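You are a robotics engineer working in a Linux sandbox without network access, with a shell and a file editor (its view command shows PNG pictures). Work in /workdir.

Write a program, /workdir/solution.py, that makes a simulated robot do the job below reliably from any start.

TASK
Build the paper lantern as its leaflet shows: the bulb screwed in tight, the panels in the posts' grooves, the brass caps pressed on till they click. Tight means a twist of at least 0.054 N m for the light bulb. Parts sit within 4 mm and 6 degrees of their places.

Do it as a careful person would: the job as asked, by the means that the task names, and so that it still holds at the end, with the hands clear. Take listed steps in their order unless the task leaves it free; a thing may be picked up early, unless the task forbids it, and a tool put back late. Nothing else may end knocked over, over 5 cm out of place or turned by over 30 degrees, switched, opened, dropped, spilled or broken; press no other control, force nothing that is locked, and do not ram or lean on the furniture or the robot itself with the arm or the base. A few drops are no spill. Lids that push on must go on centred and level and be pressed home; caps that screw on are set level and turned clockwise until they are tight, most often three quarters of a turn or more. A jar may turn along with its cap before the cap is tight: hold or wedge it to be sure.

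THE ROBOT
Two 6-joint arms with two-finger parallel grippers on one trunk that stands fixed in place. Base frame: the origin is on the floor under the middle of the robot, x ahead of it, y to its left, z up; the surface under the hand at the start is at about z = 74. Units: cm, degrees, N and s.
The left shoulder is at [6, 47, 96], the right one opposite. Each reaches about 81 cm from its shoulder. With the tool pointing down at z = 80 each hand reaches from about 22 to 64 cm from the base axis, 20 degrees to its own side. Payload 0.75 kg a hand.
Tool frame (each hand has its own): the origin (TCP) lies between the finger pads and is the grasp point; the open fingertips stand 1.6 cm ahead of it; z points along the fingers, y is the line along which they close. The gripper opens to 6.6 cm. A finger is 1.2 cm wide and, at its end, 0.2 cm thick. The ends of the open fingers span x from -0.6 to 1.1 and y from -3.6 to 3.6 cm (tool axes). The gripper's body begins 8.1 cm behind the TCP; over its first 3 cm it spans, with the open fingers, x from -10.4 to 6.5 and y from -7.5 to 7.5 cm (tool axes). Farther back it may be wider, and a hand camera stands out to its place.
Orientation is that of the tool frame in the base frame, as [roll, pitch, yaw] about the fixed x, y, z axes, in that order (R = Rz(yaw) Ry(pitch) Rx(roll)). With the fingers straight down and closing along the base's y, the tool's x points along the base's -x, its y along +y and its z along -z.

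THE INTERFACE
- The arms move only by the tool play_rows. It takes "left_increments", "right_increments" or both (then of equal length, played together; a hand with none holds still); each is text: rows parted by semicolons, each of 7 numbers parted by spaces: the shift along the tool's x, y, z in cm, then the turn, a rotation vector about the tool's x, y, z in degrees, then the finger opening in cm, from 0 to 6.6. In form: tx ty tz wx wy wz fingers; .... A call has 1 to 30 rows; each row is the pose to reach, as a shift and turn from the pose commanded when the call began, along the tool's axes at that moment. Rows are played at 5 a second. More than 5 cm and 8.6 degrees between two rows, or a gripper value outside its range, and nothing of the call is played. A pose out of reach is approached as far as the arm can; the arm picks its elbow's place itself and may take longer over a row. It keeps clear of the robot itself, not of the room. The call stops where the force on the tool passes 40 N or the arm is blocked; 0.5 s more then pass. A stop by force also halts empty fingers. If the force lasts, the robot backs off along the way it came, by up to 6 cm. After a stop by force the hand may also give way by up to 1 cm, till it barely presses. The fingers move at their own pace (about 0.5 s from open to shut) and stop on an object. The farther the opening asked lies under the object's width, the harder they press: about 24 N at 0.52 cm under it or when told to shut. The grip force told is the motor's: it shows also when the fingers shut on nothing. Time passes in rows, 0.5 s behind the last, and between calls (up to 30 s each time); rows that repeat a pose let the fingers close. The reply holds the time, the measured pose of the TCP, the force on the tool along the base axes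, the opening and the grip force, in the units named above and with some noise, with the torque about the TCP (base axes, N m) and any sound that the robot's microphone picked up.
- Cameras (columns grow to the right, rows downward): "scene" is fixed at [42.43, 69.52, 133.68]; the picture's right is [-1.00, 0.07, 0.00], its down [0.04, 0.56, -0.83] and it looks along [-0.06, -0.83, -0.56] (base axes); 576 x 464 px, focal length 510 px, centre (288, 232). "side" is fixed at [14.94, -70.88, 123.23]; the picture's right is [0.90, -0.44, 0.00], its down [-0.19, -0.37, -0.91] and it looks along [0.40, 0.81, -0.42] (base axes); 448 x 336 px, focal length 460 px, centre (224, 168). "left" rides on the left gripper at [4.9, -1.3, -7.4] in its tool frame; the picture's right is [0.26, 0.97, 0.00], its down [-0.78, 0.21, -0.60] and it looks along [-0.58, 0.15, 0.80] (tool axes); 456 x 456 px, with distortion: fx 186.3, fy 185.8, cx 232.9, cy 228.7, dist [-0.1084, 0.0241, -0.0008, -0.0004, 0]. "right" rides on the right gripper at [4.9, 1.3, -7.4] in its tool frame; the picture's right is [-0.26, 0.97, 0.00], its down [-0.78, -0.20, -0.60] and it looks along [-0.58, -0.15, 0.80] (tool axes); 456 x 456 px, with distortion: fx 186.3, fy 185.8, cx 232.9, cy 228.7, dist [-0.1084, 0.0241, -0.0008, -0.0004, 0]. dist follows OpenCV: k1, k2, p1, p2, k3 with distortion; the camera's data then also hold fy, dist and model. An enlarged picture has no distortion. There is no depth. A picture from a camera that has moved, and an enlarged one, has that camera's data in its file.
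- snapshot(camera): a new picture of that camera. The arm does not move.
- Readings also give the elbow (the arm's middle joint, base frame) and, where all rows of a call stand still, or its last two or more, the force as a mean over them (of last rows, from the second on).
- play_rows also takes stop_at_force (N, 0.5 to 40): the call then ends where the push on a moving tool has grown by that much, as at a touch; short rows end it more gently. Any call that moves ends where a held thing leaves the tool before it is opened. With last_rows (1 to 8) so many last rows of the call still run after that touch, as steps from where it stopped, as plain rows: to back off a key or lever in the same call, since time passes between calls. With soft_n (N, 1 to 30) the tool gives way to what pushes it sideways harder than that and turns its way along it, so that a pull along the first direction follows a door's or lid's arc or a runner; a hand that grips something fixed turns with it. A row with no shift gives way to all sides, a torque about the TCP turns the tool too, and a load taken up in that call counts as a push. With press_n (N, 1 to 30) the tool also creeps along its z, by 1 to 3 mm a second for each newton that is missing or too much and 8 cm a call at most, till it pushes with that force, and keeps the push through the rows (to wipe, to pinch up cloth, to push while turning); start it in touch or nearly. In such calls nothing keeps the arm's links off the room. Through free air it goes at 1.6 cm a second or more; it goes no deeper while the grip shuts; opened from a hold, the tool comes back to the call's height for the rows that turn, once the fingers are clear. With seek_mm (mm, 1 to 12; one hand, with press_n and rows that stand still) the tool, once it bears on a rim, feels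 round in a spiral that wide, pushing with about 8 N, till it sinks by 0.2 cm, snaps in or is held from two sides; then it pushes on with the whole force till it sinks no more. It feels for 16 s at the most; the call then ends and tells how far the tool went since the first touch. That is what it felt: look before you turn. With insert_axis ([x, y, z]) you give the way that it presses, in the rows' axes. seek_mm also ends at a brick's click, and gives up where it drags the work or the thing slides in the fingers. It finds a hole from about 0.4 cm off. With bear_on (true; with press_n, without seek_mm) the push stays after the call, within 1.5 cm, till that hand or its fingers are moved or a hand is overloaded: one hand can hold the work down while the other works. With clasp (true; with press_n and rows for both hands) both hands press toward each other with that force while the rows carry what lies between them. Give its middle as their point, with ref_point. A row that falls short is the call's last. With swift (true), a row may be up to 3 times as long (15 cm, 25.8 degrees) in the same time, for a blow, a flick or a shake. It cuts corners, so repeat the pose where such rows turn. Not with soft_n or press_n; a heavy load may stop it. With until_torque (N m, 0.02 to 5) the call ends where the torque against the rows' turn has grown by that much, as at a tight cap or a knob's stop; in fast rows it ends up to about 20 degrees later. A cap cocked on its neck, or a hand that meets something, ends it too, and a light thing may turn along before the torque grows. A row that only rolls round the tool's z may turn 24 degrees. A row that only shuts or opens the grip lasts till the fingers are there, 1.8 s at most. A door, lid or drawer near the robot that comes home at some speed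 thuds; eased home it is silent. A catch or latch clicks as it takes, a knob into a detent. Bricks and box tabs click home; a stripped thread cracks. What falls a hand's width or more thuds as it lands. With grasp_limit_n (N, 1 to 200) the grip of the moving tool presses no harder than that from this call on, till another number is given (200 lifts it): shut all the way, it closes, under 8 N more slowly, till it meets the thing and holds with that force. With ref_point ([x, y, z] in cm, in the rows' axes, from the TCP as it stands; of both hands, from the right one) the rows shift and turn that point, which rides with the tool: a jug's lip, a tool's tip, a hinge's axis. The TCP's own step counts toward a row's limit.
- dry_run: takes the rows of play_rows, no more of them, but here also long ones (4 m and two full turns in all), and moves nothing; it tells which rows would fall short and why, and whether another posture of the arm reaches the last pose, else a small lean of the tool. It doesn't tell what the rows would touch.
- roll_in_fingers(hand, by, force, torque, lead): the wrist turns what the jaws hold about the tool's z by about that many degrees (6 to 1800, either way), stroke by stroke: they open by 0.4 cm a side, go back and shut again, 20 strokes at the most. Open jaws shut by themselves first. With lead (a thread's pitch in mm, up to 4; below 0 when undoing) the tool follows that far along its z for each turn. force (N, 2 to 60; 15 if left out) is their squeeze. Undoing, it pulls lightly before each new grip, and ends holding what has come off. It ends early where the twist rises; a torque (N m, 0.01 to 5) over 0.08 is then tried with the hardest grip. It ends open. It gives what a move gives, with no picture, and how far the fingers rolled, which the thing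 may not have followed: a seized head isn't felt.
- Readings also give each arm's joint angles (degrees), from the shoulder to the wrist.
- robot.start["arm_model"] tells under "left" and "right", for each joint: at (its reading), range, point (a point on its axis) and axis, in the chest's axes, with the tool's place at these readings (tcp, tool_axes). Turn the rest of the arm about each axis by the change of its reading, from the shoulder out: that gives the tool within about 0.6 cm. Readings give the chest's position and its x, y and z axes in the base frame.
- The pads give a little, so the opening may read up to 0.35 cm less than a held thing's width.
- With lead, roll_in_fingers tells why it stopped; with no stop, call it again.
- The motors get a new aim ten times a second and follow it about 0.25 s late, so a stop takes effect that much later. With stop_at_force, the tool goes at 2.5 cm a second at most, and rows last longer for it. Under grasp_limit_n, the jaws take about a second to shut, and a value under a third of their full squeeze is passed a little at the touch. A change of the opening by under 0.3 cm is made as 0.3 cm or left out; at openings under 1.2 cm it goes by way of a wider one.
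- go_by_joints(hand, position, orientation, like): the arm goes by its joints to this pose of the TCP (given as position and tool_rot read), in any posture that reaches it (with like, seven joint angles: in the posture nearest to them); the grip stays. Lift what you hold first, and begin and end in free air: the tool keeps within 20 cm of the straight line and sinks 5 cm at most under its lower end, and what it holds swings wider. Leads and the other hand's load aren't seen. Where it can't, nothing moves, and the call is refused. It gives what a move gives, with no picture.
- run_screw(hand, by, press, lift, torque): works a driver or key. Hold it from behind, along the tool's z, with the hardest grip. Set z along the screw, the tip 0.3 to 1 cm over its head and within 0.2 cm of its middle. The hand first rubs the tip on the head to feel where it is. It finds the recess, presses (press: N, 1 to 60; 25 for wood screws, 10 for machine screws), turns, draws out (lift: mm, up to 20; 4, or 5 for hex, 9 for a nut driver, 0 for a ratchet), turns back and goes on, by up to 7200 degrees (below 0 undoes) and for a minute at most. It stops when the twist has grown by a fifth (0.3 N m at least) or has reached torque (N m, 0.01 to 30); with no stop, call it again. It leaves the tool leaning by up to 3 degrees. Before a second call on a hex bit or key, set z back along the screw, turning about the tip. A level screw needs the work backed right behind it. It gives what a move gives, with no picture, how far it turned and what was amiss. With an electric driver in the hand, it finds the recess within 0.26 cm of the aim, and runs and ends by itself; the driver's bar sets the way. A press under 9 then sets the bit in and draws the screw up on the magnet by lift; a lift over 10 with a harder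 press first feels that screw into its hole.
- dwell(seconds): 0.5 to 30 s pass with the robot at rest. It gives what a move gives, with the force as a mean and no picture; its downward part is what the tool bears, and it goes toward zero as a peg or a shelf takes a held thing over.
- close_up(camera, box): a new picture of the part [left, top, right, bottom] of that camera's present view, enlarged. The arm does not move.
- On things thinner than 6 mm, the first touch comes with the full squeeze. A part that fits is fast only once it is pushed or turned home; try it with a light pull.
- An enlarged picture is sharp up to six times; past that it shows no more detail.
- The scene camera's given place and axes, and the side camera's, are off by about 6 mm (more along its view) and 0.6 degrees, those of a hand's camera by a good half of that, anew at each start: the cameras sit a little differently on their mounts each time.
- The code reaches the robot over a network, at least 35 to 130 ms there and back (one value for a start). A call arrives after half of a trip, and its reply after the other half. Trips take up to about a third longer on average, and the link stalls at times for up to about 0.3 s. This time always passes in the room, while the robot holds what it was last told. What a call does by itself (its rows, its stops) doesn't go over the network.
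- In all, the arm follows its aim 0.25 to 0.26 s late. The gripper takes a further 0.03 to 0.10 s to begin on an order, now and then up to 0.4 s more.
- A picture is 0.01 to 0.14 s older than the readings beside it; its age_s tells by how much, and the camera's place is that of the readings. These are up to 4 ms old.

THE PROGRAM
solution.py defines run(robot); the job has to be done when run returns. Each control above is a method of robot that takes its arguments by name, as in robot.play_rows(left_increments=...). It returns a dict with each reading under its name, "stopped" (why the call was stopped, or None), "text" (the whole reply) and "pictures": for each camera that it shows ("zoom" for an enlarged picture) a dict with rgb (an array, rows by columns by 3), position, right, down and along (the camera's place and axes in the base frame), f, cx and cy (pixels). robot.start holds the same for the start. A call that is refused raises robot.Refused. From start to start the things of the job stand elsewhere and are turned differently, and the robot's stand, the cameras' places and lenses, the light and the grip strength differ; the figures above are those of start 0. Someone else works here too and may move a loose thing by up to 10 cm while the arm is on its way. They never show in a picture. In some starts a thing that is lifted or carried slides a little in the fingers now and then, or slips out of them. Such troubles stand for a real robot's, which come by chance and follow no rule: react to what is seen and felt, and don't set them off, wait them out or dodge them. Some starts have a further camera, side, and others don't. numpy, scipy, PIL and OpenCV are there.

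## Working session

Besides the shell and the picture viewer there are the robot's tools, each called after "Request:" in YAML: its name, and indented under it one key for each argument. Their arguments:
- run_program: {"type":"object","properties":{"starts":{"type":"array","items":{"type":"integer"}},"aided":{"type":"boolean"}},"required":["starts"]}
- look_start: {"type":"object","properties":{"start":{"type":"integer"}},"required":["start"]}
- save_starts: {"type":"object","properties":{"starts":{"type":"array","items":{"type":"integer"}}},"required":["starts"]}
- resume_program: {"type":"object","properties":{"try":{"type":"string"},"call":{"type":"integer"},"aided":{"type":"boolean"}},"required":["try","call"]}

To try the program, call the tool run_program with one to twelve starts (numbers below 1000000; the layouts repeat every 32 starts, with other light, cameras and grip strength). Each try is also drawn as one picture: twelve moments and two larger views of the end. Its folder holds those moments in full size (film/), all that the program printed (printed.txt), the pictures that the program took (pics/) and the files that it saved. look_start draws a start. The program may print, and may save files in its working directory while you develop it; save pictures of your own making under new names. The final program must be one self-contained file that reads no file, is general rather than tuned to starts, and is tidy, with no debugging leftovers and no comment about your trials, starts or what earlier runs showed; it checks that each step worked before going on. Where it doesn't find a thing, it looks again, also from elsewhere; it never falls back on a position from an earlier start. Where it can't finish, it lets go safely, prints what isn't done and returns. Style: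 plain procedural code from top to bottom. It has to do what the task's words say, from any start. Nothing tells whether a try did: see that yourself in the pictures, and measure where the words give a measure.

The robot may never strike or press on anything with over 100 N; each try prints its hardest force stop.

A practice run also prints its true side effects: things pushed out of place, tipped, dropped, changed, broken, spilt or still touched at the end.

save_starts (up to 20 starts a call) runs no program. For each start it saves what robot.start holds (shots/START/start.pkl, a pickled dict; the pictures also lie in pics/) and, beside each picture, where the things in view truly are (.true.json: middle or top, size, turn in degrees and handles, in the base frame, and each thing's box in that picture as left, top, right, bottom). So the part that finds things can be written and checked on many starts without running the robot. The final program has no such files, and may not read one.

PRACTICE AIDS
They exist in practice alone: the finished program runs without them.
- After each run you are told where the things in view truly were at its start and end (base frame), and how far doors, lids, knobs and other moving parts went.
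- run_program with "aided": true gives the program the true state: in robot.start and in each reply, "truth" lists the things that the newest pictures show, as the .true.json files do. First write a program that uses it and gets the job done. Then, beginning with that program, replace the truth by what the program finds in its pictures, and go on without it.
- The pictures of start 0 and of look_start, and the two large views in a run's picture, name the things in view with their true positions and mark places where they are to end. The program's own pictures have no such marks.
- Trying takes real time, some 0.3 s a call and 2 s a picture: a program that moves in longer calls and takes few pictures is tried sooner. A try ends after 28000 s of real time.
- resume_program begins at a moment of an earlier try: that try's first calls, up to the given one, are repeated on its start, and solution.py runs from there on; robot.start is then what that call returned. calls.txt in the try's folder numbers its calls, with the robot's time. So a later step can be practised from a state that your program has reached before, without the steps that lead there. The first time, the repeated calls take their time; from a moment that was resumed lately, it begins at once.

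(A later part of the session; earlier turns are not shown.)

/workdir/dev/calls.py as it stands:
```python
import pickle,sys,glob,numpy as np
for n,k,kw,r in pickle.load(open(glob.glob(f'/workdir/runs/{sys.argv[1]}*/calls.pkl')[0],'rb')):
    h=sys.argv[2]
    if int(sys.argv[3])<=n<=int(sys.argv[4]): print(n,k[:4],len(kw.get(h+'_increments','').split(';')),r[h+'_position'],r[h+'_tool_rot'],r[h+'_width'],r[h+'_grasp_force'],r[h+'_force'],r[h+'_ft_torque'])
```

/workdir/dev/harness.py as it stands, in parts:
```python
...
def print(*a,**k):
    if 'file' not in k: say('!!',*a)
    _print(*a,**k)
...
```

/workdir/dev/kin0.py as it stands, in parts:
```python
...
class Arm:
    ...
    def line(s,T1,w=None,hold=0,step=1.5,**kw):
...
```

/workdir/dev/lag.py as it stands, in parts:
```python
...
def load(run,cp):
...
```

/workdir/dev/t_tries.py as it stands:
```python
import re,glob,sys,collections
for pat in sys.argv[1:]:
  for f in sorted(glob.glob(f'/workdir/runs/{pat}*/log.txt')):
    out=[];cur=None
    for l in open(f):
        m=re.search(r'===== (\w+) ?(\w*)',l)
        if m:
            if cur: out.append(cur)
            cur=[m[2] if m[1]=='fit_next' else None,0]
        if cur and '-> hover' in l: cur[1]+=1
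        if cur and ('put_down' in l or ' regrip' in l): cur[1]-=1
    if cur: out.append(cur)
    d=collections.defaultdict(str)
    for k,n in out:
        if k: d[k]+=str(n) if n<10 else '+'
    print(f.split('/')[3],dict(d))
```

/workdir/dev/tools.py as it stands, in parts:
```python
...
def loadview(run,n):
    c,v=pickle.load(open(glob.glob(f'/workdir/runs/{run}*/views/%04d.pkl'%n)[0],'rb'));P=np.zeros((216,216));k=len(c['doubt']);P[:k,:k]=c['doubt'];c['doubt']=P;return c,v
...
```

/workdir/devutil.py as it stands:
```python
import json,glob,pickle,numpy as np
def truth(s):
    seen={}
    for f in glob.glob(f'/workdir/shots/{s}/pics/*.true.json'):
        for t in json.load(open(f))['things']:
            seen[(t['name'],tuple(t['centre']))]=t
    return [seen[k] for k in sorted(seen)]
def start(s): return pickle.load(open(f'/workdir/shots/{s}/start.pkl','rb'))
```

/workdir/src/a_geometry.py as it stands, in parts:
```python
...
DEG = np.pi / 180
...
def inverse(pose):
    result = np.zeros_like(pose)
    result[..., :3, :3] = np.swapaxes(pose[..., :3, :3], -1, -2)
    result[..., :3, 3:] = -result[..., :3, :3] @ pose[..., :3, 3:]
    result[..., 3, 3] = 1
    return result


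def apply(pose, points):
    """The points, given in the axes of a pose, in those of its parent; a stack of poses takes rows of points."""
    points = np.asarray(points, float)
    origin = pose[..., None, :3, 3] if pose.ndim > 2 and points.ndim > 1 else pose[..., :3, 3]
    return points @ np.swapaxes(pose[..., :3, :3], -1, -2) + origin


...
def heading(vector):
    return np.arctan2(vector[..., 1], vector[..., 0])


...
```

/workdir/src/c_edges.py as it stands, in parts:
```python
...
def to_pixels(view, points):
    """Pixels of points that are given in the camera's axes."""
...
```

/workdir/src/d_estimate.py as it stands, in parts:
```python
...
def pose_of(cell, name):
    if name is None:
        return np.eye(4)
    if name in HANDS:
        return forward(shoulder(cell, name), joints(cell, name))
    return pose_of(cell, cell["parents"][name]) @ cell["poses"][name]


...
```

```bash
cd /workdir && ./lg 035_start33 | grep -v "   see" | awk '/fit_next bulb/{p=1} p{print; n++} n>25{exit}' | cut -c1-220; python3 - <<'E'
import json,glob
for s in (0,1,3,5,15):
    f=glob.glob(f'/workdir/shots/{s}/**/*scene*.true.json',recursive=True)[0]
    t=json.load(open(f))
    t=t if isinstance(t,list) else t.get('things',t)
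    print(s,[ (x.get('name'),x.get('middle') or x.get('top'),x.get('size')) for x in t if not any(k in x.get('name','') for k in ('post','panel','cap','frame'))][:12])
E
```

```text
[122 254s] ===== fit_next bulb
[122 254s] pick_up right bulb lean -30 az 67 at [-0.15  0.    4.42] [ 33.16 -33.55  74.82] yaw -107.9 tilt 79.6
[126 267s]    reply play_rows stopped in row 6 (right hand): the force on the tool passed its limit at 54 N (the readings are from after the stop); the commanded pose is now the measured one
[128 269s]    reply play_rows stopped in row 3 (right hand): the force on the tool passed its limit at 50 N (the readings are from after the stop); the commanded pose is now the measured one
[130 272s]    reply play_rows stopped in row 2 (right hand): the force on the tool passed its limit at 59 N (the readings are from after the stop); the commanded pose is now the measured one
[134 277s]   -> line_up None sd 0.171 mm [ 332.3 -335.7  790.8] deg [ 70.3  48.4 -81.7]
[134 277s]   -> pick_up width 3.33
[137 286s]   -> line_up base sd 0.045 mm [ 0.8  1.  80.8] deg [ 0.  -0.9 74.9]
[138 287s]   -> hover mm [-0.7 -0.  -0.6] deg [-0.   0.2 -0.2]
[139 288s]   -> ease_in mm [-2.1 -0.1 -0.4] deg [-0.5  0.3  0.4] F [-0. -0. -2.] read [-2.7 -3.3  8. ]
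[140 288s]   -> line_up base sd 0.112 mm [ 1.3  0.5 39.2] deg [ 0.2 -2.2 74.9]
[140 288s] let_go right bulb [ 45.75 -13.41  77.94] yaw 75.4 tilt 2.1 lean 47 az 78
[143 292s]   -> is_seated bulb 0 True mm [1.5 0.5 0.5] deg [ 0.5 -2.8 75.1]
[143 292s] CHECKPOINT fit_next 1
[143 292s] ===== screw_bulb
[148 302s] turn_bulb bulb z 3.92 base [ 45.6  -13.45  74.03] yaw 0.5 tilt 0.1
[150 305s]   -> roll_wrist 100 tq 0.09 w 3.30 g 10.20 Fz 4.00 z 83.10
[153 310s]   -> roll_wrist -100 tq 0.00 w 5.41 g 0.00 Fz 0.00 z 82.96
[153 310s]   -> turn_bulb False
[156 314s] turn_bulb bulb z 3.86 base [ 45.54 -13.57  74.02] yaw 0.4 tilt 0.1
[158 317s]   -> roll_wrist 100 tq 0.01 w 3.33 g 11.80 Fz 6.40 z 83.13
[161 322s]   -> roll_wrist -100 tq 0.02 w 5.45 g 0.00 Fz 1.80 z 83.13
[161 322s]   -> turn_bulb False
[164 326s] turn_bulb bulb z 3.77 base [ 45.54 -13.58  74.02] yaw 0.6 tilt 0.1
[166 329s]   -> roll_wrist 100 tq 0.02 w 3.37 g 11.30 Fz 4.20 z 83.23
[169 333s]   -> roll_wrist -100 tq 0.02 w 5.38 g 0.00 Fz 0.30 z 82.99
0 [('lantern base', None, [14.0, 14.0, 4.8]), ('light bulb', None, [3.5, 3.5, 7.3]), ('yellow valve', None, [2.9, 2.9, 7.8])]
1 [('lantern base', None, [14.0, 14.0, 4.8]), ('light bulb', None, [3.5, 3.5, 7.3]), ('carousel platter', None, [21.6, 20.9, 4.6])]
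3 [('lantern base', None, [14.0, 14.0, 4.8]), ('light bulb', None, [3.5, 3.5, 7.3]), ('yellow valve', None, [2.9, 2.9, 7.8])]
5 [('lantern base', None, [14.0, 14.0, 4.8]), ('light bulb', None, [3.5, 3.5, 7.3]), ('yellow valve', None, [2.9, 2.9, 7.8])]
15 [('lantern base', None, [14.0, 14.0, 4.8]), ('light bulb', None, [3.5, 3.5, 7.3]), ('yellow valve', None, [2.9, 2.9, 7.8])]
```

```bash
cd /workdir && ls runs/035_start33/views | grep jpg | awk -F. '$1>=120 && $1<=136' | tr '\n' ' '; python3 dev/calls.py 035_start33 right 122 134 | cut -c1-200; ./vw 035_start33 3 420 72 124 134
```

```text
0122.jpg 0124.jpg 0134.jpg 123 play 25 [30.65, -39.5, 79.53] [175.5, -29.2, 74.3] 4.36 0.1 [2.8, 0.8, -1.1] [0.23, 0.0, 0.01]
125 play 3 [30.97, -38.89, 78.25] [175.4, -27.5, 73.6] 4.36 0.1 [-2.9, -0.2, 3.0] [0.2, 0.03, 0.1]
126 play 7 [31.13, -38.59, 77.26] [174.6, -27.7, 74.2] 4.29 0.1 [-2.1, -2.1, 4.9] [-0.04, -0.14, -0.07]
127 go_b 1 [31.15, -38.55, 77.31] [174.6, -27.7, 74.2] 4.06 0.1 [0.0, -0.7, 0.6] [0.1, 0.02, 0.11]
128 play 3 [31.21, -38.55, 77.2] [173.7, -27.8, 74.9] 4.29 0.1 [-1.6, -0.1, 3.7] [-0.16, -0.14, -0.08]
129 go_b 1 [31.32, -38.53, 77.29] [173.6, -28.0, 74.7] 4.36 0.1 [0.7, -1.6, 0.7] [0.18, 0.01, 0.1]
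130 play 2 [31.35, -38.53, 77.19] [173.1, -28.1, 75.1] 4.29 0.1 [-1.6, -1.9, 3.2] [0.05, -0.13, -0.07]
131 go_b 1 [31.44, -38.51, 77.26] [172.9, -28.1, 74.9] 4.36 0.1 [0.0, -0.4, 0.5] [0.17, -0.01, 0.11]
132 play 3 [31.36, -38.52, 77.26] [172.8, -28.3, 75.5] 3.33 10.5 [-2.8, -0.5, 2.2] [-0.16, 0.05, -0.02]
133 play 13 [31.31, -38.47, 81.64] [173.0, -28.4, 75.5] 3.33 11.0 [-0.1, 1.0, -4.4] [-0.11, -0.08, -0.1]
```

View /tmp/m.png

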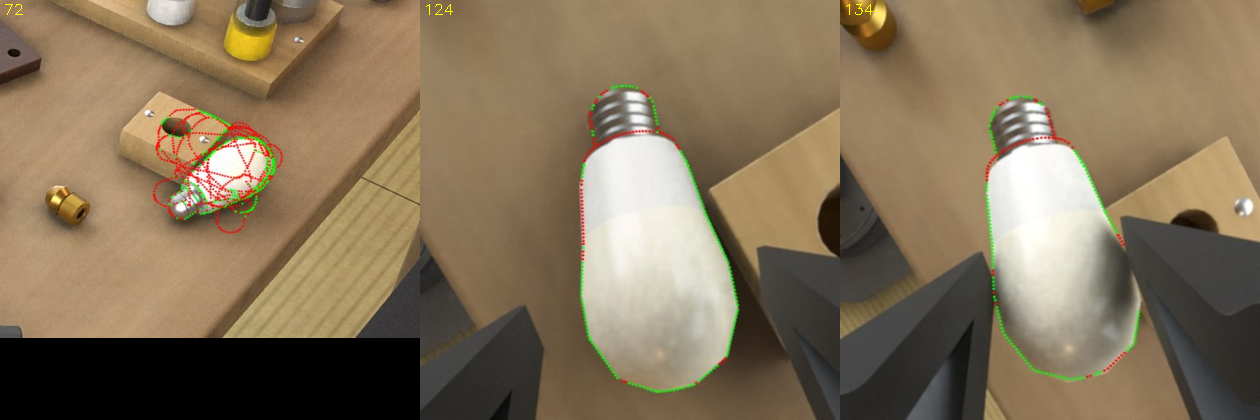

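```bash
cd /workdir && cat dev/lib.py | head -40; cat > /tmp/t_block.py <<'E'
exec(open('/workdir/dev/lib.py').read())
import itertools
ims=[]
for run,n in (('035_start33',72),('035_start33',124),('035_start33',134)):
    c,v=loadview(run,n)
    im=v['rgb'].copy()
    rack,boxes=c['scenery'][2]
    b=boxes[3]
    P=np.array(list(itertools.product(*zip(b[0],b[1]))))
    px=to_pixels(v,apply(inverse(pose_of(c,v['camera']))@rack,P))
    for i in range(8):
        for j in range(i):
            if bin(i^j).count('1')==1: cv2.line(im,tuple(px[i].astype(int).tolist()),tuple(px[j].astype(int).tolist()),(255,0,0),1)
    ims.append(cv2.resize(im,(560,int(560*im.shape[0]/im.shape[1])))[:450])
Image.fromarray(np.concatenate(ims,1)).save('/tmp/m.png')
E
python3 /tmp/t_block.py
```

```text
import sys,glob,pickle,time,json,os
sys.path.insert(0,'/workdir')
for _f in sorted(glob.glob('/workdir/src/*.py')): exec(compile(open(_f).read(),_f,'exec'))
exec(open('/workdir/dev/tools.py').read())
from devutil import truth,start
```

View /tmp/m.png

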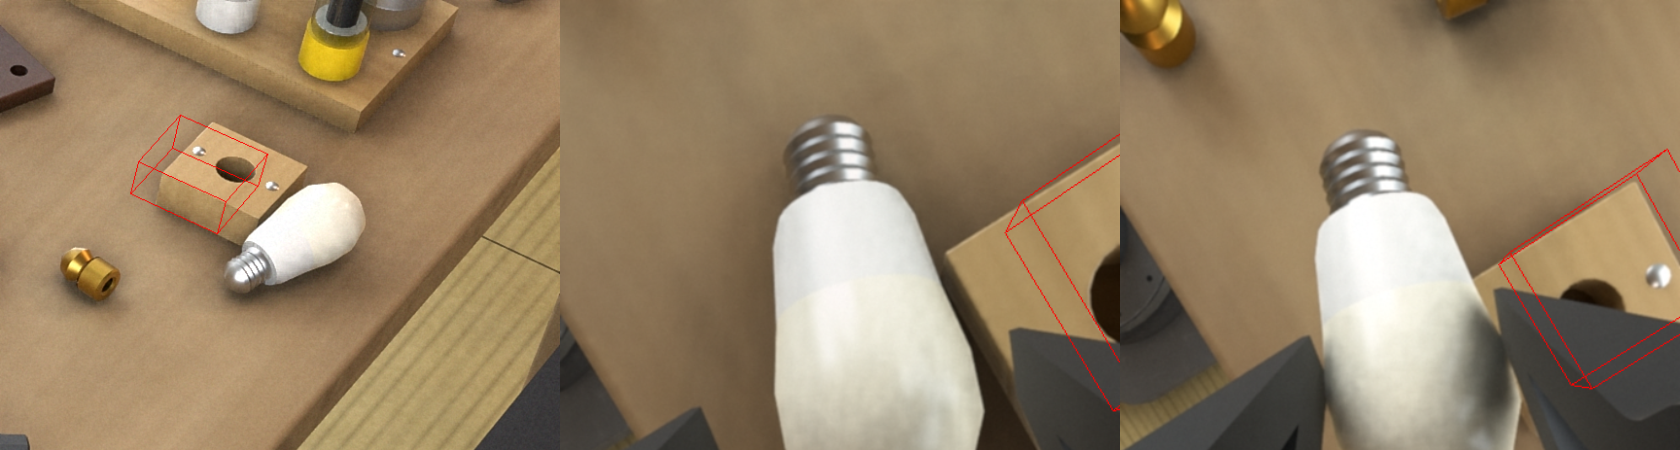

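```bash
cd /workdir && cat > /tmp/t_block2.py <<'E'
exec(open('/workdir/dev/lib.py').read())
def ray(run,n,px,s):
    c,v=loadview(run,n)
    T=inverse(pose_of(c,'racks'))@pose_of(c,v['camera'])
    d=T[:3,:3]@np.r_[(np.array(px)*s-v['centre'])/v['focal'],1]
    print(n,'racks now',pose_of(c,'racks')[:3,3].round(2),(heading(pose_of(c,'racks')[:3,0])/DEG).round(2),'scenery',c['scenery'][2][0][:3,3].round(2),(heading(c['scenery'][2][0][:3,0])/DEG).round(2))
    return T[:3,3],d
for n,px,s in ((124,(945-560,255),456/560),(134,(1475-1120,274),456/560),(134,(1637-1120,181),456/560),(72,(211,122),576/560),(72,(307,165),576/560),(72,(160,179),576/560),(72,(259,222),576/560)):
    o,d=ray('035_start33',n,px,s)
    print('    ',[(o+d*(z-o[2])/d[2]).round(2).tolist() for z in (1.6,2.0,2.4)])
E
python3 /tmp/t_block2.py
```

```text
124 racks now [35.79 -4.51 74.05] 0.08 scenery [35.98 -4.33 73.99] 2.38
     [[-1.77, -32.4, 1.6], [-1.84, -32.46, 2.0], [-1.9, -32.53, 2.4]]
134 racks now [35.81 -4.53 74.05] 0.1 scenery [35.98 -4.33 73.99] 2.38
     [[-1.31, -32.35, 1.6], [-1.37, -32.37, 2.0], [-1.43, -32.4, 2.4]]
134 racks now [35.81 -4.53 74.05] 0.1 scenery [35.98 -4.33 73.99] 2.38
     [[3.32, -32.43, 1.6], [3.14, -32.46, 2.0], [2.96, -32.48, 2.4]]
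72 racks now [35.75 -4.41 74.03] 0.06 scenery [35.98 -4.33 73.99] 2.38
     [[3.23, -37.27, 1.6], [3.05, -36.82, 2.0], [2.88, -36.36, 2.4]]
72 racks now [35.75 -4.41 74.03] 0.06 scenery [35.98 -4.33 73.99] 2.38
     [[-1.76, -37.43, 1.6], [-1.91, -36.97, 2.0], [-2.07, -36.51, 2.4]]
72 racks now [35.75 -4.41 74.03] 0.06 scenery [35.98 -4.33 73.99] 2.38
     [[3.02, -32.26, 1.6], [2.84, -31.82, 2.0], [2.67, -31.39, 2.4]]
72 racks now [35.75 -4.41 74.03] 0.06 scenery [35.98 -4.33 73.99] 2.38
     [[-1.99, -32.57, 1.6], [-2.14, -32.13, 2.0], [-2.29, -31.69, 2.4]]
```

```bash
cd /workdir && ./lg 035_start71 | awk '/pick_up .* post 2/{p=1} p{print; n++} n>48{exit}' | cut -c1-190
```

```text
[260 506s] pick_up left post 2 lean 40 az -180 at [-0.23  0.   14.19] [30.08  7.64 74.  ] yaw 0.6 tilt 0.2
[268 525s]   -> line_up None sd 0.162 mm [297.7  76.8 785.1] deg [-0.1  0.4 -0.7]
[268 525s]   -> pick_up width 1.48
[273 538s]    see 273 scene post 2 q0.72 n138 s0 WIDER [-0.57  0.04 -0.01] [0.1 2.4 0.8]
[274 538s]   -> line_up base sd 0.096 mm [ 55.3 -54.3  43.2] deg [-8.5  0.2 91.2]
[276 541s]   -> hover mm [0.7 1.3 0.8] deg [-0.2  0.2 -0.3]
[277 543s]   -> ease_in mm [-4.   2.4  8.7] deg [ 0.4  0.5 -0.9] F [-0.58 -0.55 -1.2 ] read [-1.2  6.1  9.5]
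[278 545s]   -> ease_in mm [-2.7  3.3 11.2] deg [ 0.7  0.5 -0.3] F [-0.29 -0.28 -1.5 ] read [ 2.6 -4.2  6.8]
[279 546s]   -> ease_in mm [-0.8 -1.2  0.4] deg [-0.1  0.1  0.1] F [0. 0. 0.] read [ 2.3 -3.6 -3.7]
[283 550s]   -> line_up base sd 0.047 mm [ 52.2 -58.1  40.3] deg [-0.7  7.7 89. ]
[284 551s]   -> hover mm [0.2 0.8 1. ] deg [-0.1 -0.1 -0.4]
[285 553s]   -> ease_in mm [0.3 0.4 3. ] deg [ 0.1 -0.2  0.3] F [-0.55  0.58 -1.2 ] read [ 4.6 -7.   1.1]
[286 556s]   -> ease_in mm [ 2.9 -2.  -4.3] deg [ 0.1 -0.6  0.4] F [-0.28  0.29 -1.5 ] read [-4.   6.1  0.6]
[287 557s]   -> ease_in mm [ 1.5 -0.9 -0.9] deg [ 0.2 -0.4  0.3] F [-0.  -0.  -1.5] read [-0.3 -1.1  5. ]
[288 558s]   -> ease_in mm [-2.2  1.1  6.4] deg [ 0.4  0.3 -0.1] F [-0. -0. -3.] read [-0.9  0.7 13.2]
[290 558s]   -> line_up base sd 0.056 mm [ 52.5 -55.5  14.1] deg [ 0.8  0.9 89.8]
[291 561s]   -> ease_in mm [ 0.8 -1.4 -1.3] deg [-0.4 -0.2 -0.1] F [0. 0. 0.] read [ 1.3 -2.3 -3.9]
[299 573s]   -> line_up base sd 0.038 mm [ 57.1 -57.7  41.1] deg [-8.7  0.7 89.8]
[300 575s]   -> hover mm [-0.6 -1.2  1.1] deg [-0.   0.2  0.1]
[301 576s]   -> ease_in mm [-0.9  3.8  8.7] deg [ 0.5  0.1 -0.8] F [-0.58 -0.55 -1.2 ] read [-3.3  6.1 11. ]
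[302 578s]   -> ease_in mm [-3.1  3.6 11.8] deg [ 0.8  0.8 -0. ] F [-0.29 -0.27 -1.5 ] read [ 4.  -4.5  7.4]
[303 580s]   -> ease_in mm [ 0.2 -1.8 -1.5] deg [-0.4 -0.1  0.2] F [0. 0. 0.] read [ 0.8 -1.7 -5.1]
[309 583s]    see 309 left post 2 q0.66 n245 s36 REJECTED [ 0.05  0.29 -0.11] [ 1.  -0.1 -0.6]
[311 583s]   -> line_up base sd 0.049 mm [ 54.8 -58.   35.8] deg [-2.   7.4 90.5]
[312 586s]   -> hover mm [ 0.5  0.  -1. ] deg [-0.1  0.1  0.1]
[313 588s]   -> ease_in mm [-1.8  1.5  5.6] deg [0.3 0.3 0.4] F [-0.55  0.58 -1.2 ] read [ 4.6 -5.8  2.8]
[314 591s]   -> ease_in mm [-4.5  0.9  8.6] deg [ 0.1  0.9 -0. ] F [-0.27  0.29 -1.5 ] read [-2.9  5.5  9.5]
[315 593s]   -> ease_in mm [-0.9 -2.7 -2.2] deg [-0.5 -0.   0.1] F [0. 0. 0.] read [ 1.8 -0.6 -4.7]
[323 602s]   -> line_up base sd 0.042 mm [ 55.8 -55.3  41.1] deg [-7.8  0.5 89.7]
[324 603s]   -> hover mm [ 1.1 -0.7  1. ] deg [-0. -0. -0.]
[325 605s]   -> ease_in mm [-0.8  4.3  8.3] deg [ 0.3  0.2 -1. ] F [-0.58 -0.55 -1.2 ] read [-1.5  5.1 10.2]
[326 607s]   -> ease_in mm [-2.4  2.6 11.3] deg [ 0.7  0.4 -0.2] F [-0.29 -0.27 -1.5 ] read [ 5.1 -5.3  6.6]
[327 608s]   -> ease_in mm [-0.9 -1.2  0.1] deg [-0.1  0.1  0.1] F [0. 0. 0.] read [ 2.2 -2.8 -3.4]
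[336 622s]   -> line_up base sd 0.039 mm [ 51.3 -57.6  33.8] deg [-0.2  8.6 89.9]
[337 624s]   -> hover mm [-0.1 -0.1 -0.1] deg [-0.3 -0.1 -0.1]
[338 625s]   -> ease_in mm [ 2.7 -1.7 -2. ] deg [-0.2 -0.7  0.5] F [-0.55  0.58 -1.2 ] read [ 5.1 -8.1 -2.2]
[339 628s]   -> ease_in mm [ 3.5 -2.4 -5. ] deg [ 0.  -0.6  0.9] F [-0.27  0.29 -1.5 ] read [-3.6  7.   0. ]
[340 629s]   -> ease_in mm [ 3.6 -1.9 -4.3] deg [-0.2 -1.   0.3] F [-0.  -0.  -1.5] read [ 0.6 -0.2  3.3]
[341 630s]   -> ease_in mm [ 0.3 -0.2  0.8] deg [ 0.3 -0.4  0.1] F [-0. -0. -3.] read [-0.4 -0.1 10.1]
[343 630s]   -> line_up base sd 0.052 mm [ 53.9 -54.6   9.1] deg [ 0.3  0.3 90. ]
[343 630s] let_go left post 2 [45.19  6.99 74.93] yaw 178.4 tilt 0.4 lean 39 az -2
[347 634s]   -> is_seated post 2 3 True mm [-0.2  0.1  1. ] deg [-0.1  0.   0.7]
[347 634s] CHECKPOINT fit_next 3
[347 634s] ===== fit_next post
[347 634s] pick_up right post 1 lean 30 az 0 at [0.   0.26 9.65] [30.03  2.36 74.13] yaw -89.2 tilt 0.3
[357 656s]   -> line_up None sd 0.118 mm [300.4  25.3 787. ] deg [ -0.2  -0.  -89.8]
[357 656s]   -> pick_up width 1.52
[361 665s]   -> line_up base sd 0.025 mm [-51.9  58.4  39.3] deg [  9.   -0.4 -89.7]
[363 667s]   -> hover mm [ 1.4 -1.   0.3] deg [-0.3 -0.1  0.1]
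```

```bash
cd /workdir && python3 dev/t_tries.py 035 | cut -c1-200; python3 dev/t_tries.py 034 | cut -c1-200
```

```text
035_start33 {'bulb': '1', 'post': '1111', 'panel': '1111', 'frame': '1', 'cap': '1111'}
035_start67 {'bulb': '1', 'post': '1112', 'panel': '1121', 'frame': '1', 'cap': '1111'}
035_start68 {'bulb': '1', 'post': '1111', 'panel': '1111', 'frame': '1', 'cap': '1111'}
035_start69 {'bulb': '1', 'post': '1134', 'panel': '110'}
035_start71 {'bulb': '1', 'post': '1611', 'panel': '1111', 'frame': '1', 'cap': '1111'}
035_start73 {'bulb': '1', 'post': '1111', 'panel': '1111', 'frame': '1', 'cap': '11'}
035_start74 {'bulb': '1', 'post': '1211', 'panel': '1111', 'frame': '1', 'cap': '1111'}
035_start75 {'bulb': '1', 'post': '1111', 'panel': '1111', 'frame': '1', 'cap': '1111'}
035_start76 {'bulb': '1', 'post': '1111', 'panel': '1111', 'frame': '1', 'cap': '2111'}
035_start77 {'bulb': '1', 'post': '1211', 'panel': '1111', 'frame': '1', 'cap': '1111'}
035_start78 {'bulb': '2', 'post': '1121', 'panel': '1111', 'frame': '1', 'cap': '1111'}
035_start79 {'bulb': '6', 'post': '1113', 'panel': '1111', 'frame': '1', 'cap': '1121'}
034_start33 {'bulb': '1', 'post': '111+', 'panel': '1110'}
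034_start42 {'bulb': '1', 'post': '1111', 'panel': '1111', 'frame': '1', 'cap': '1111'}
034_start43 {'bulb': '1', 'post': '1121', 'panel': '1111', 'frame': '1', 'cap': '1111'}
034_start46 {'bulb': '1', 'post': '1111', 'panel': '1311', 'frame': '1', 'cap': '1111'}
034_start64 {'bulb': '1', 'post': '1111', 'panel': '1111', 'frame': '1', 'cap': '2111'}
034_start65 {'bulb': '1', 'post': '1116', 'panel': '1121', 'frame': '1', 'cap': '1111'}
034_start66 {'bulb': '1', 'post': '1122', 'panel': '1111', 'frame': '1', 'cap': '1111'}
034_start67 {'bulb': '+', 'post': '1111', 'panel': '1111', 'frame': '1', 'cap': '1112'}
034_start68 {'bulb': '1', 'post': '1111', 'panel': '1111', 'frame': '1', 'cap': '1110'}
034_start69 {'bulb': '1', 'post': '1211', 'panel': '1111', 'frame': '0'}
034_start70 {'bulb': '1', 'post': '2111', 'panel': '1111', 'frame': '1', 'cap': '1111'}
034_start72 {'bulb': '1', 'post': '1221', 'panel': '1111', 'frame': '1', 'cap': '1111'}
```

```bash
cd /workdir && ./lg 035_start69 | grep -n "pick_up .* panel\|no longer\|reply" | cut -c1-260 | head; for r in 031 034 035; do for d in runs/${r}_start*; do grep -H -B1 -A0 "left the tool\|no longer in the hand" $d/log.txt | grep reply | cut -c1-250; done; done | head -20
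```

```text
236:[338 660s] pick_up left panel 2 lean -10 az 99 at [-1.05  0.   13.05] [51.34 25.21 74.45] yaw 90.5 tilt 1.6
255:[362 710s] pick_up left panel 4 lean -20 az -94 at [ 0.28  0.   13.  ] [59.37 25.2  74.46] yaw 90.5 tilt 1.7
273:[391 767s] pick_up left panel 3 lean -40 az -87 at [-1.27  0.   12.91] [55.35 25.23 74.41] yaw 90.5 tilt 1.8
274:[397 779s]    reply play_rows stopped in row 7 (left hand): the held thing left the tool; the commanded pose is now the measured one
276:[398 780s] !! Trouble: panel 3 is no longer in the hand.
runs/031_start36/log.txt:[196 438s]    reply play_rows stopped in row 14 (left hand): the held thing left the tool; the commanded pose is now the measured one
runs/031_start36/log.txt:[204 453s]    reply play_rows stopped in row 14 (left hand): the held thing left the tool; the commanded pose is now the measured one
runs/031_start38/log.txt:[575 1048s]    reply play_rows stopped in row 4 (left hand): the held thing left the tool; the commanded pose is now the measured one
runs/031_start39/log.txt:[615 1213s]    reply play_rows stopped in row 4 (right hand): the held thing left the tool; the commanded pose is now the measured one
runs/031_start39/log.txt:[623 1228s]    reply play_rows stopped in row 6 (right hand): the held thing left the tool; the commanded pose is now the measured one
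runs/031_start39/log.txt:[660 1281s]    reply play_rows stopped in row 1 (left hand): the held thing left the tool; the commanded pose is now the measured one
runs/031_start39/log.txt:[662 1283s]    reply play_rows stopped in row 1 (left hand): the held thing left the tool; the commanded pose is now the measured one
runs/031_start39/log.txt:[673 1295s]    reply play_rows stopped in row 1 (left hand): the held thing left the tool; the commanded pose is now the measured one
runs/031_start39/log.txt:[674 1296s]    reply go_by_joints heard: snap | stopped (left hand): the held thing left the tool; the commanded pose is now the measured one
runs/031_start39/log.txt:[803 1521s]    reply play_rows stopped in row 6 (left hand): the held thing left the tool; the commanded pose is now the measured one
runs/031_start40/log.txt:[514 1001s]    reply play_rows stopped in row 4 (right hand): the held thing left the tool; the commanded pose is now the measured one
runs/031_start40/log.txt:[546 1075s]    reply play_rows stopped in row 3 (right hand): the held thing left the tool; the commanded pose is now the measured one
runs/031_start41/log.txt:[199 419s]    reply play_rows stopped in row 15 (right hand): the held thing left the tool; the commanded pose is now the measured one
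runs/031_start41/log.txt:[207 434s]    reply play_rows stopped in row 16 (right hand): the held thing left the tool; the commanded pose is now the measured one
runs/031_start41/log.txt:[215 448s]    reply play_rows stopped in row 12 (right hand): the held thing left the tool; the commanded pose is now the measured one
runs/031_start45/log.txt:[505 1006s]    reply play_rows stopped in row 10 (left hand): the held thing left the tool; the commanded pose is now the measured one
runs/031_start45/log.txt:[521 1026s]    reply play_rows stopped in row 8 (left hand): the held thing left the tool; the commanded pose is now the measured one
runs/031_start47/log.txt:[460 868s]    reply play_rows stopped in row 5 (left hand): the held thing left the tool; the commanded pose is now the measured one
runs/031_start47/log.txt:[539 1005s]    reply play_rows stopped in row 4 (left hand): the held thing left the tool; the commanded pose is now the measured one
runs/034_start42/log.txt:[473 910s]    reply play_rows stopped in row 3 (right hand): the held thing left the tool; the commanded pose is now the measured one
```

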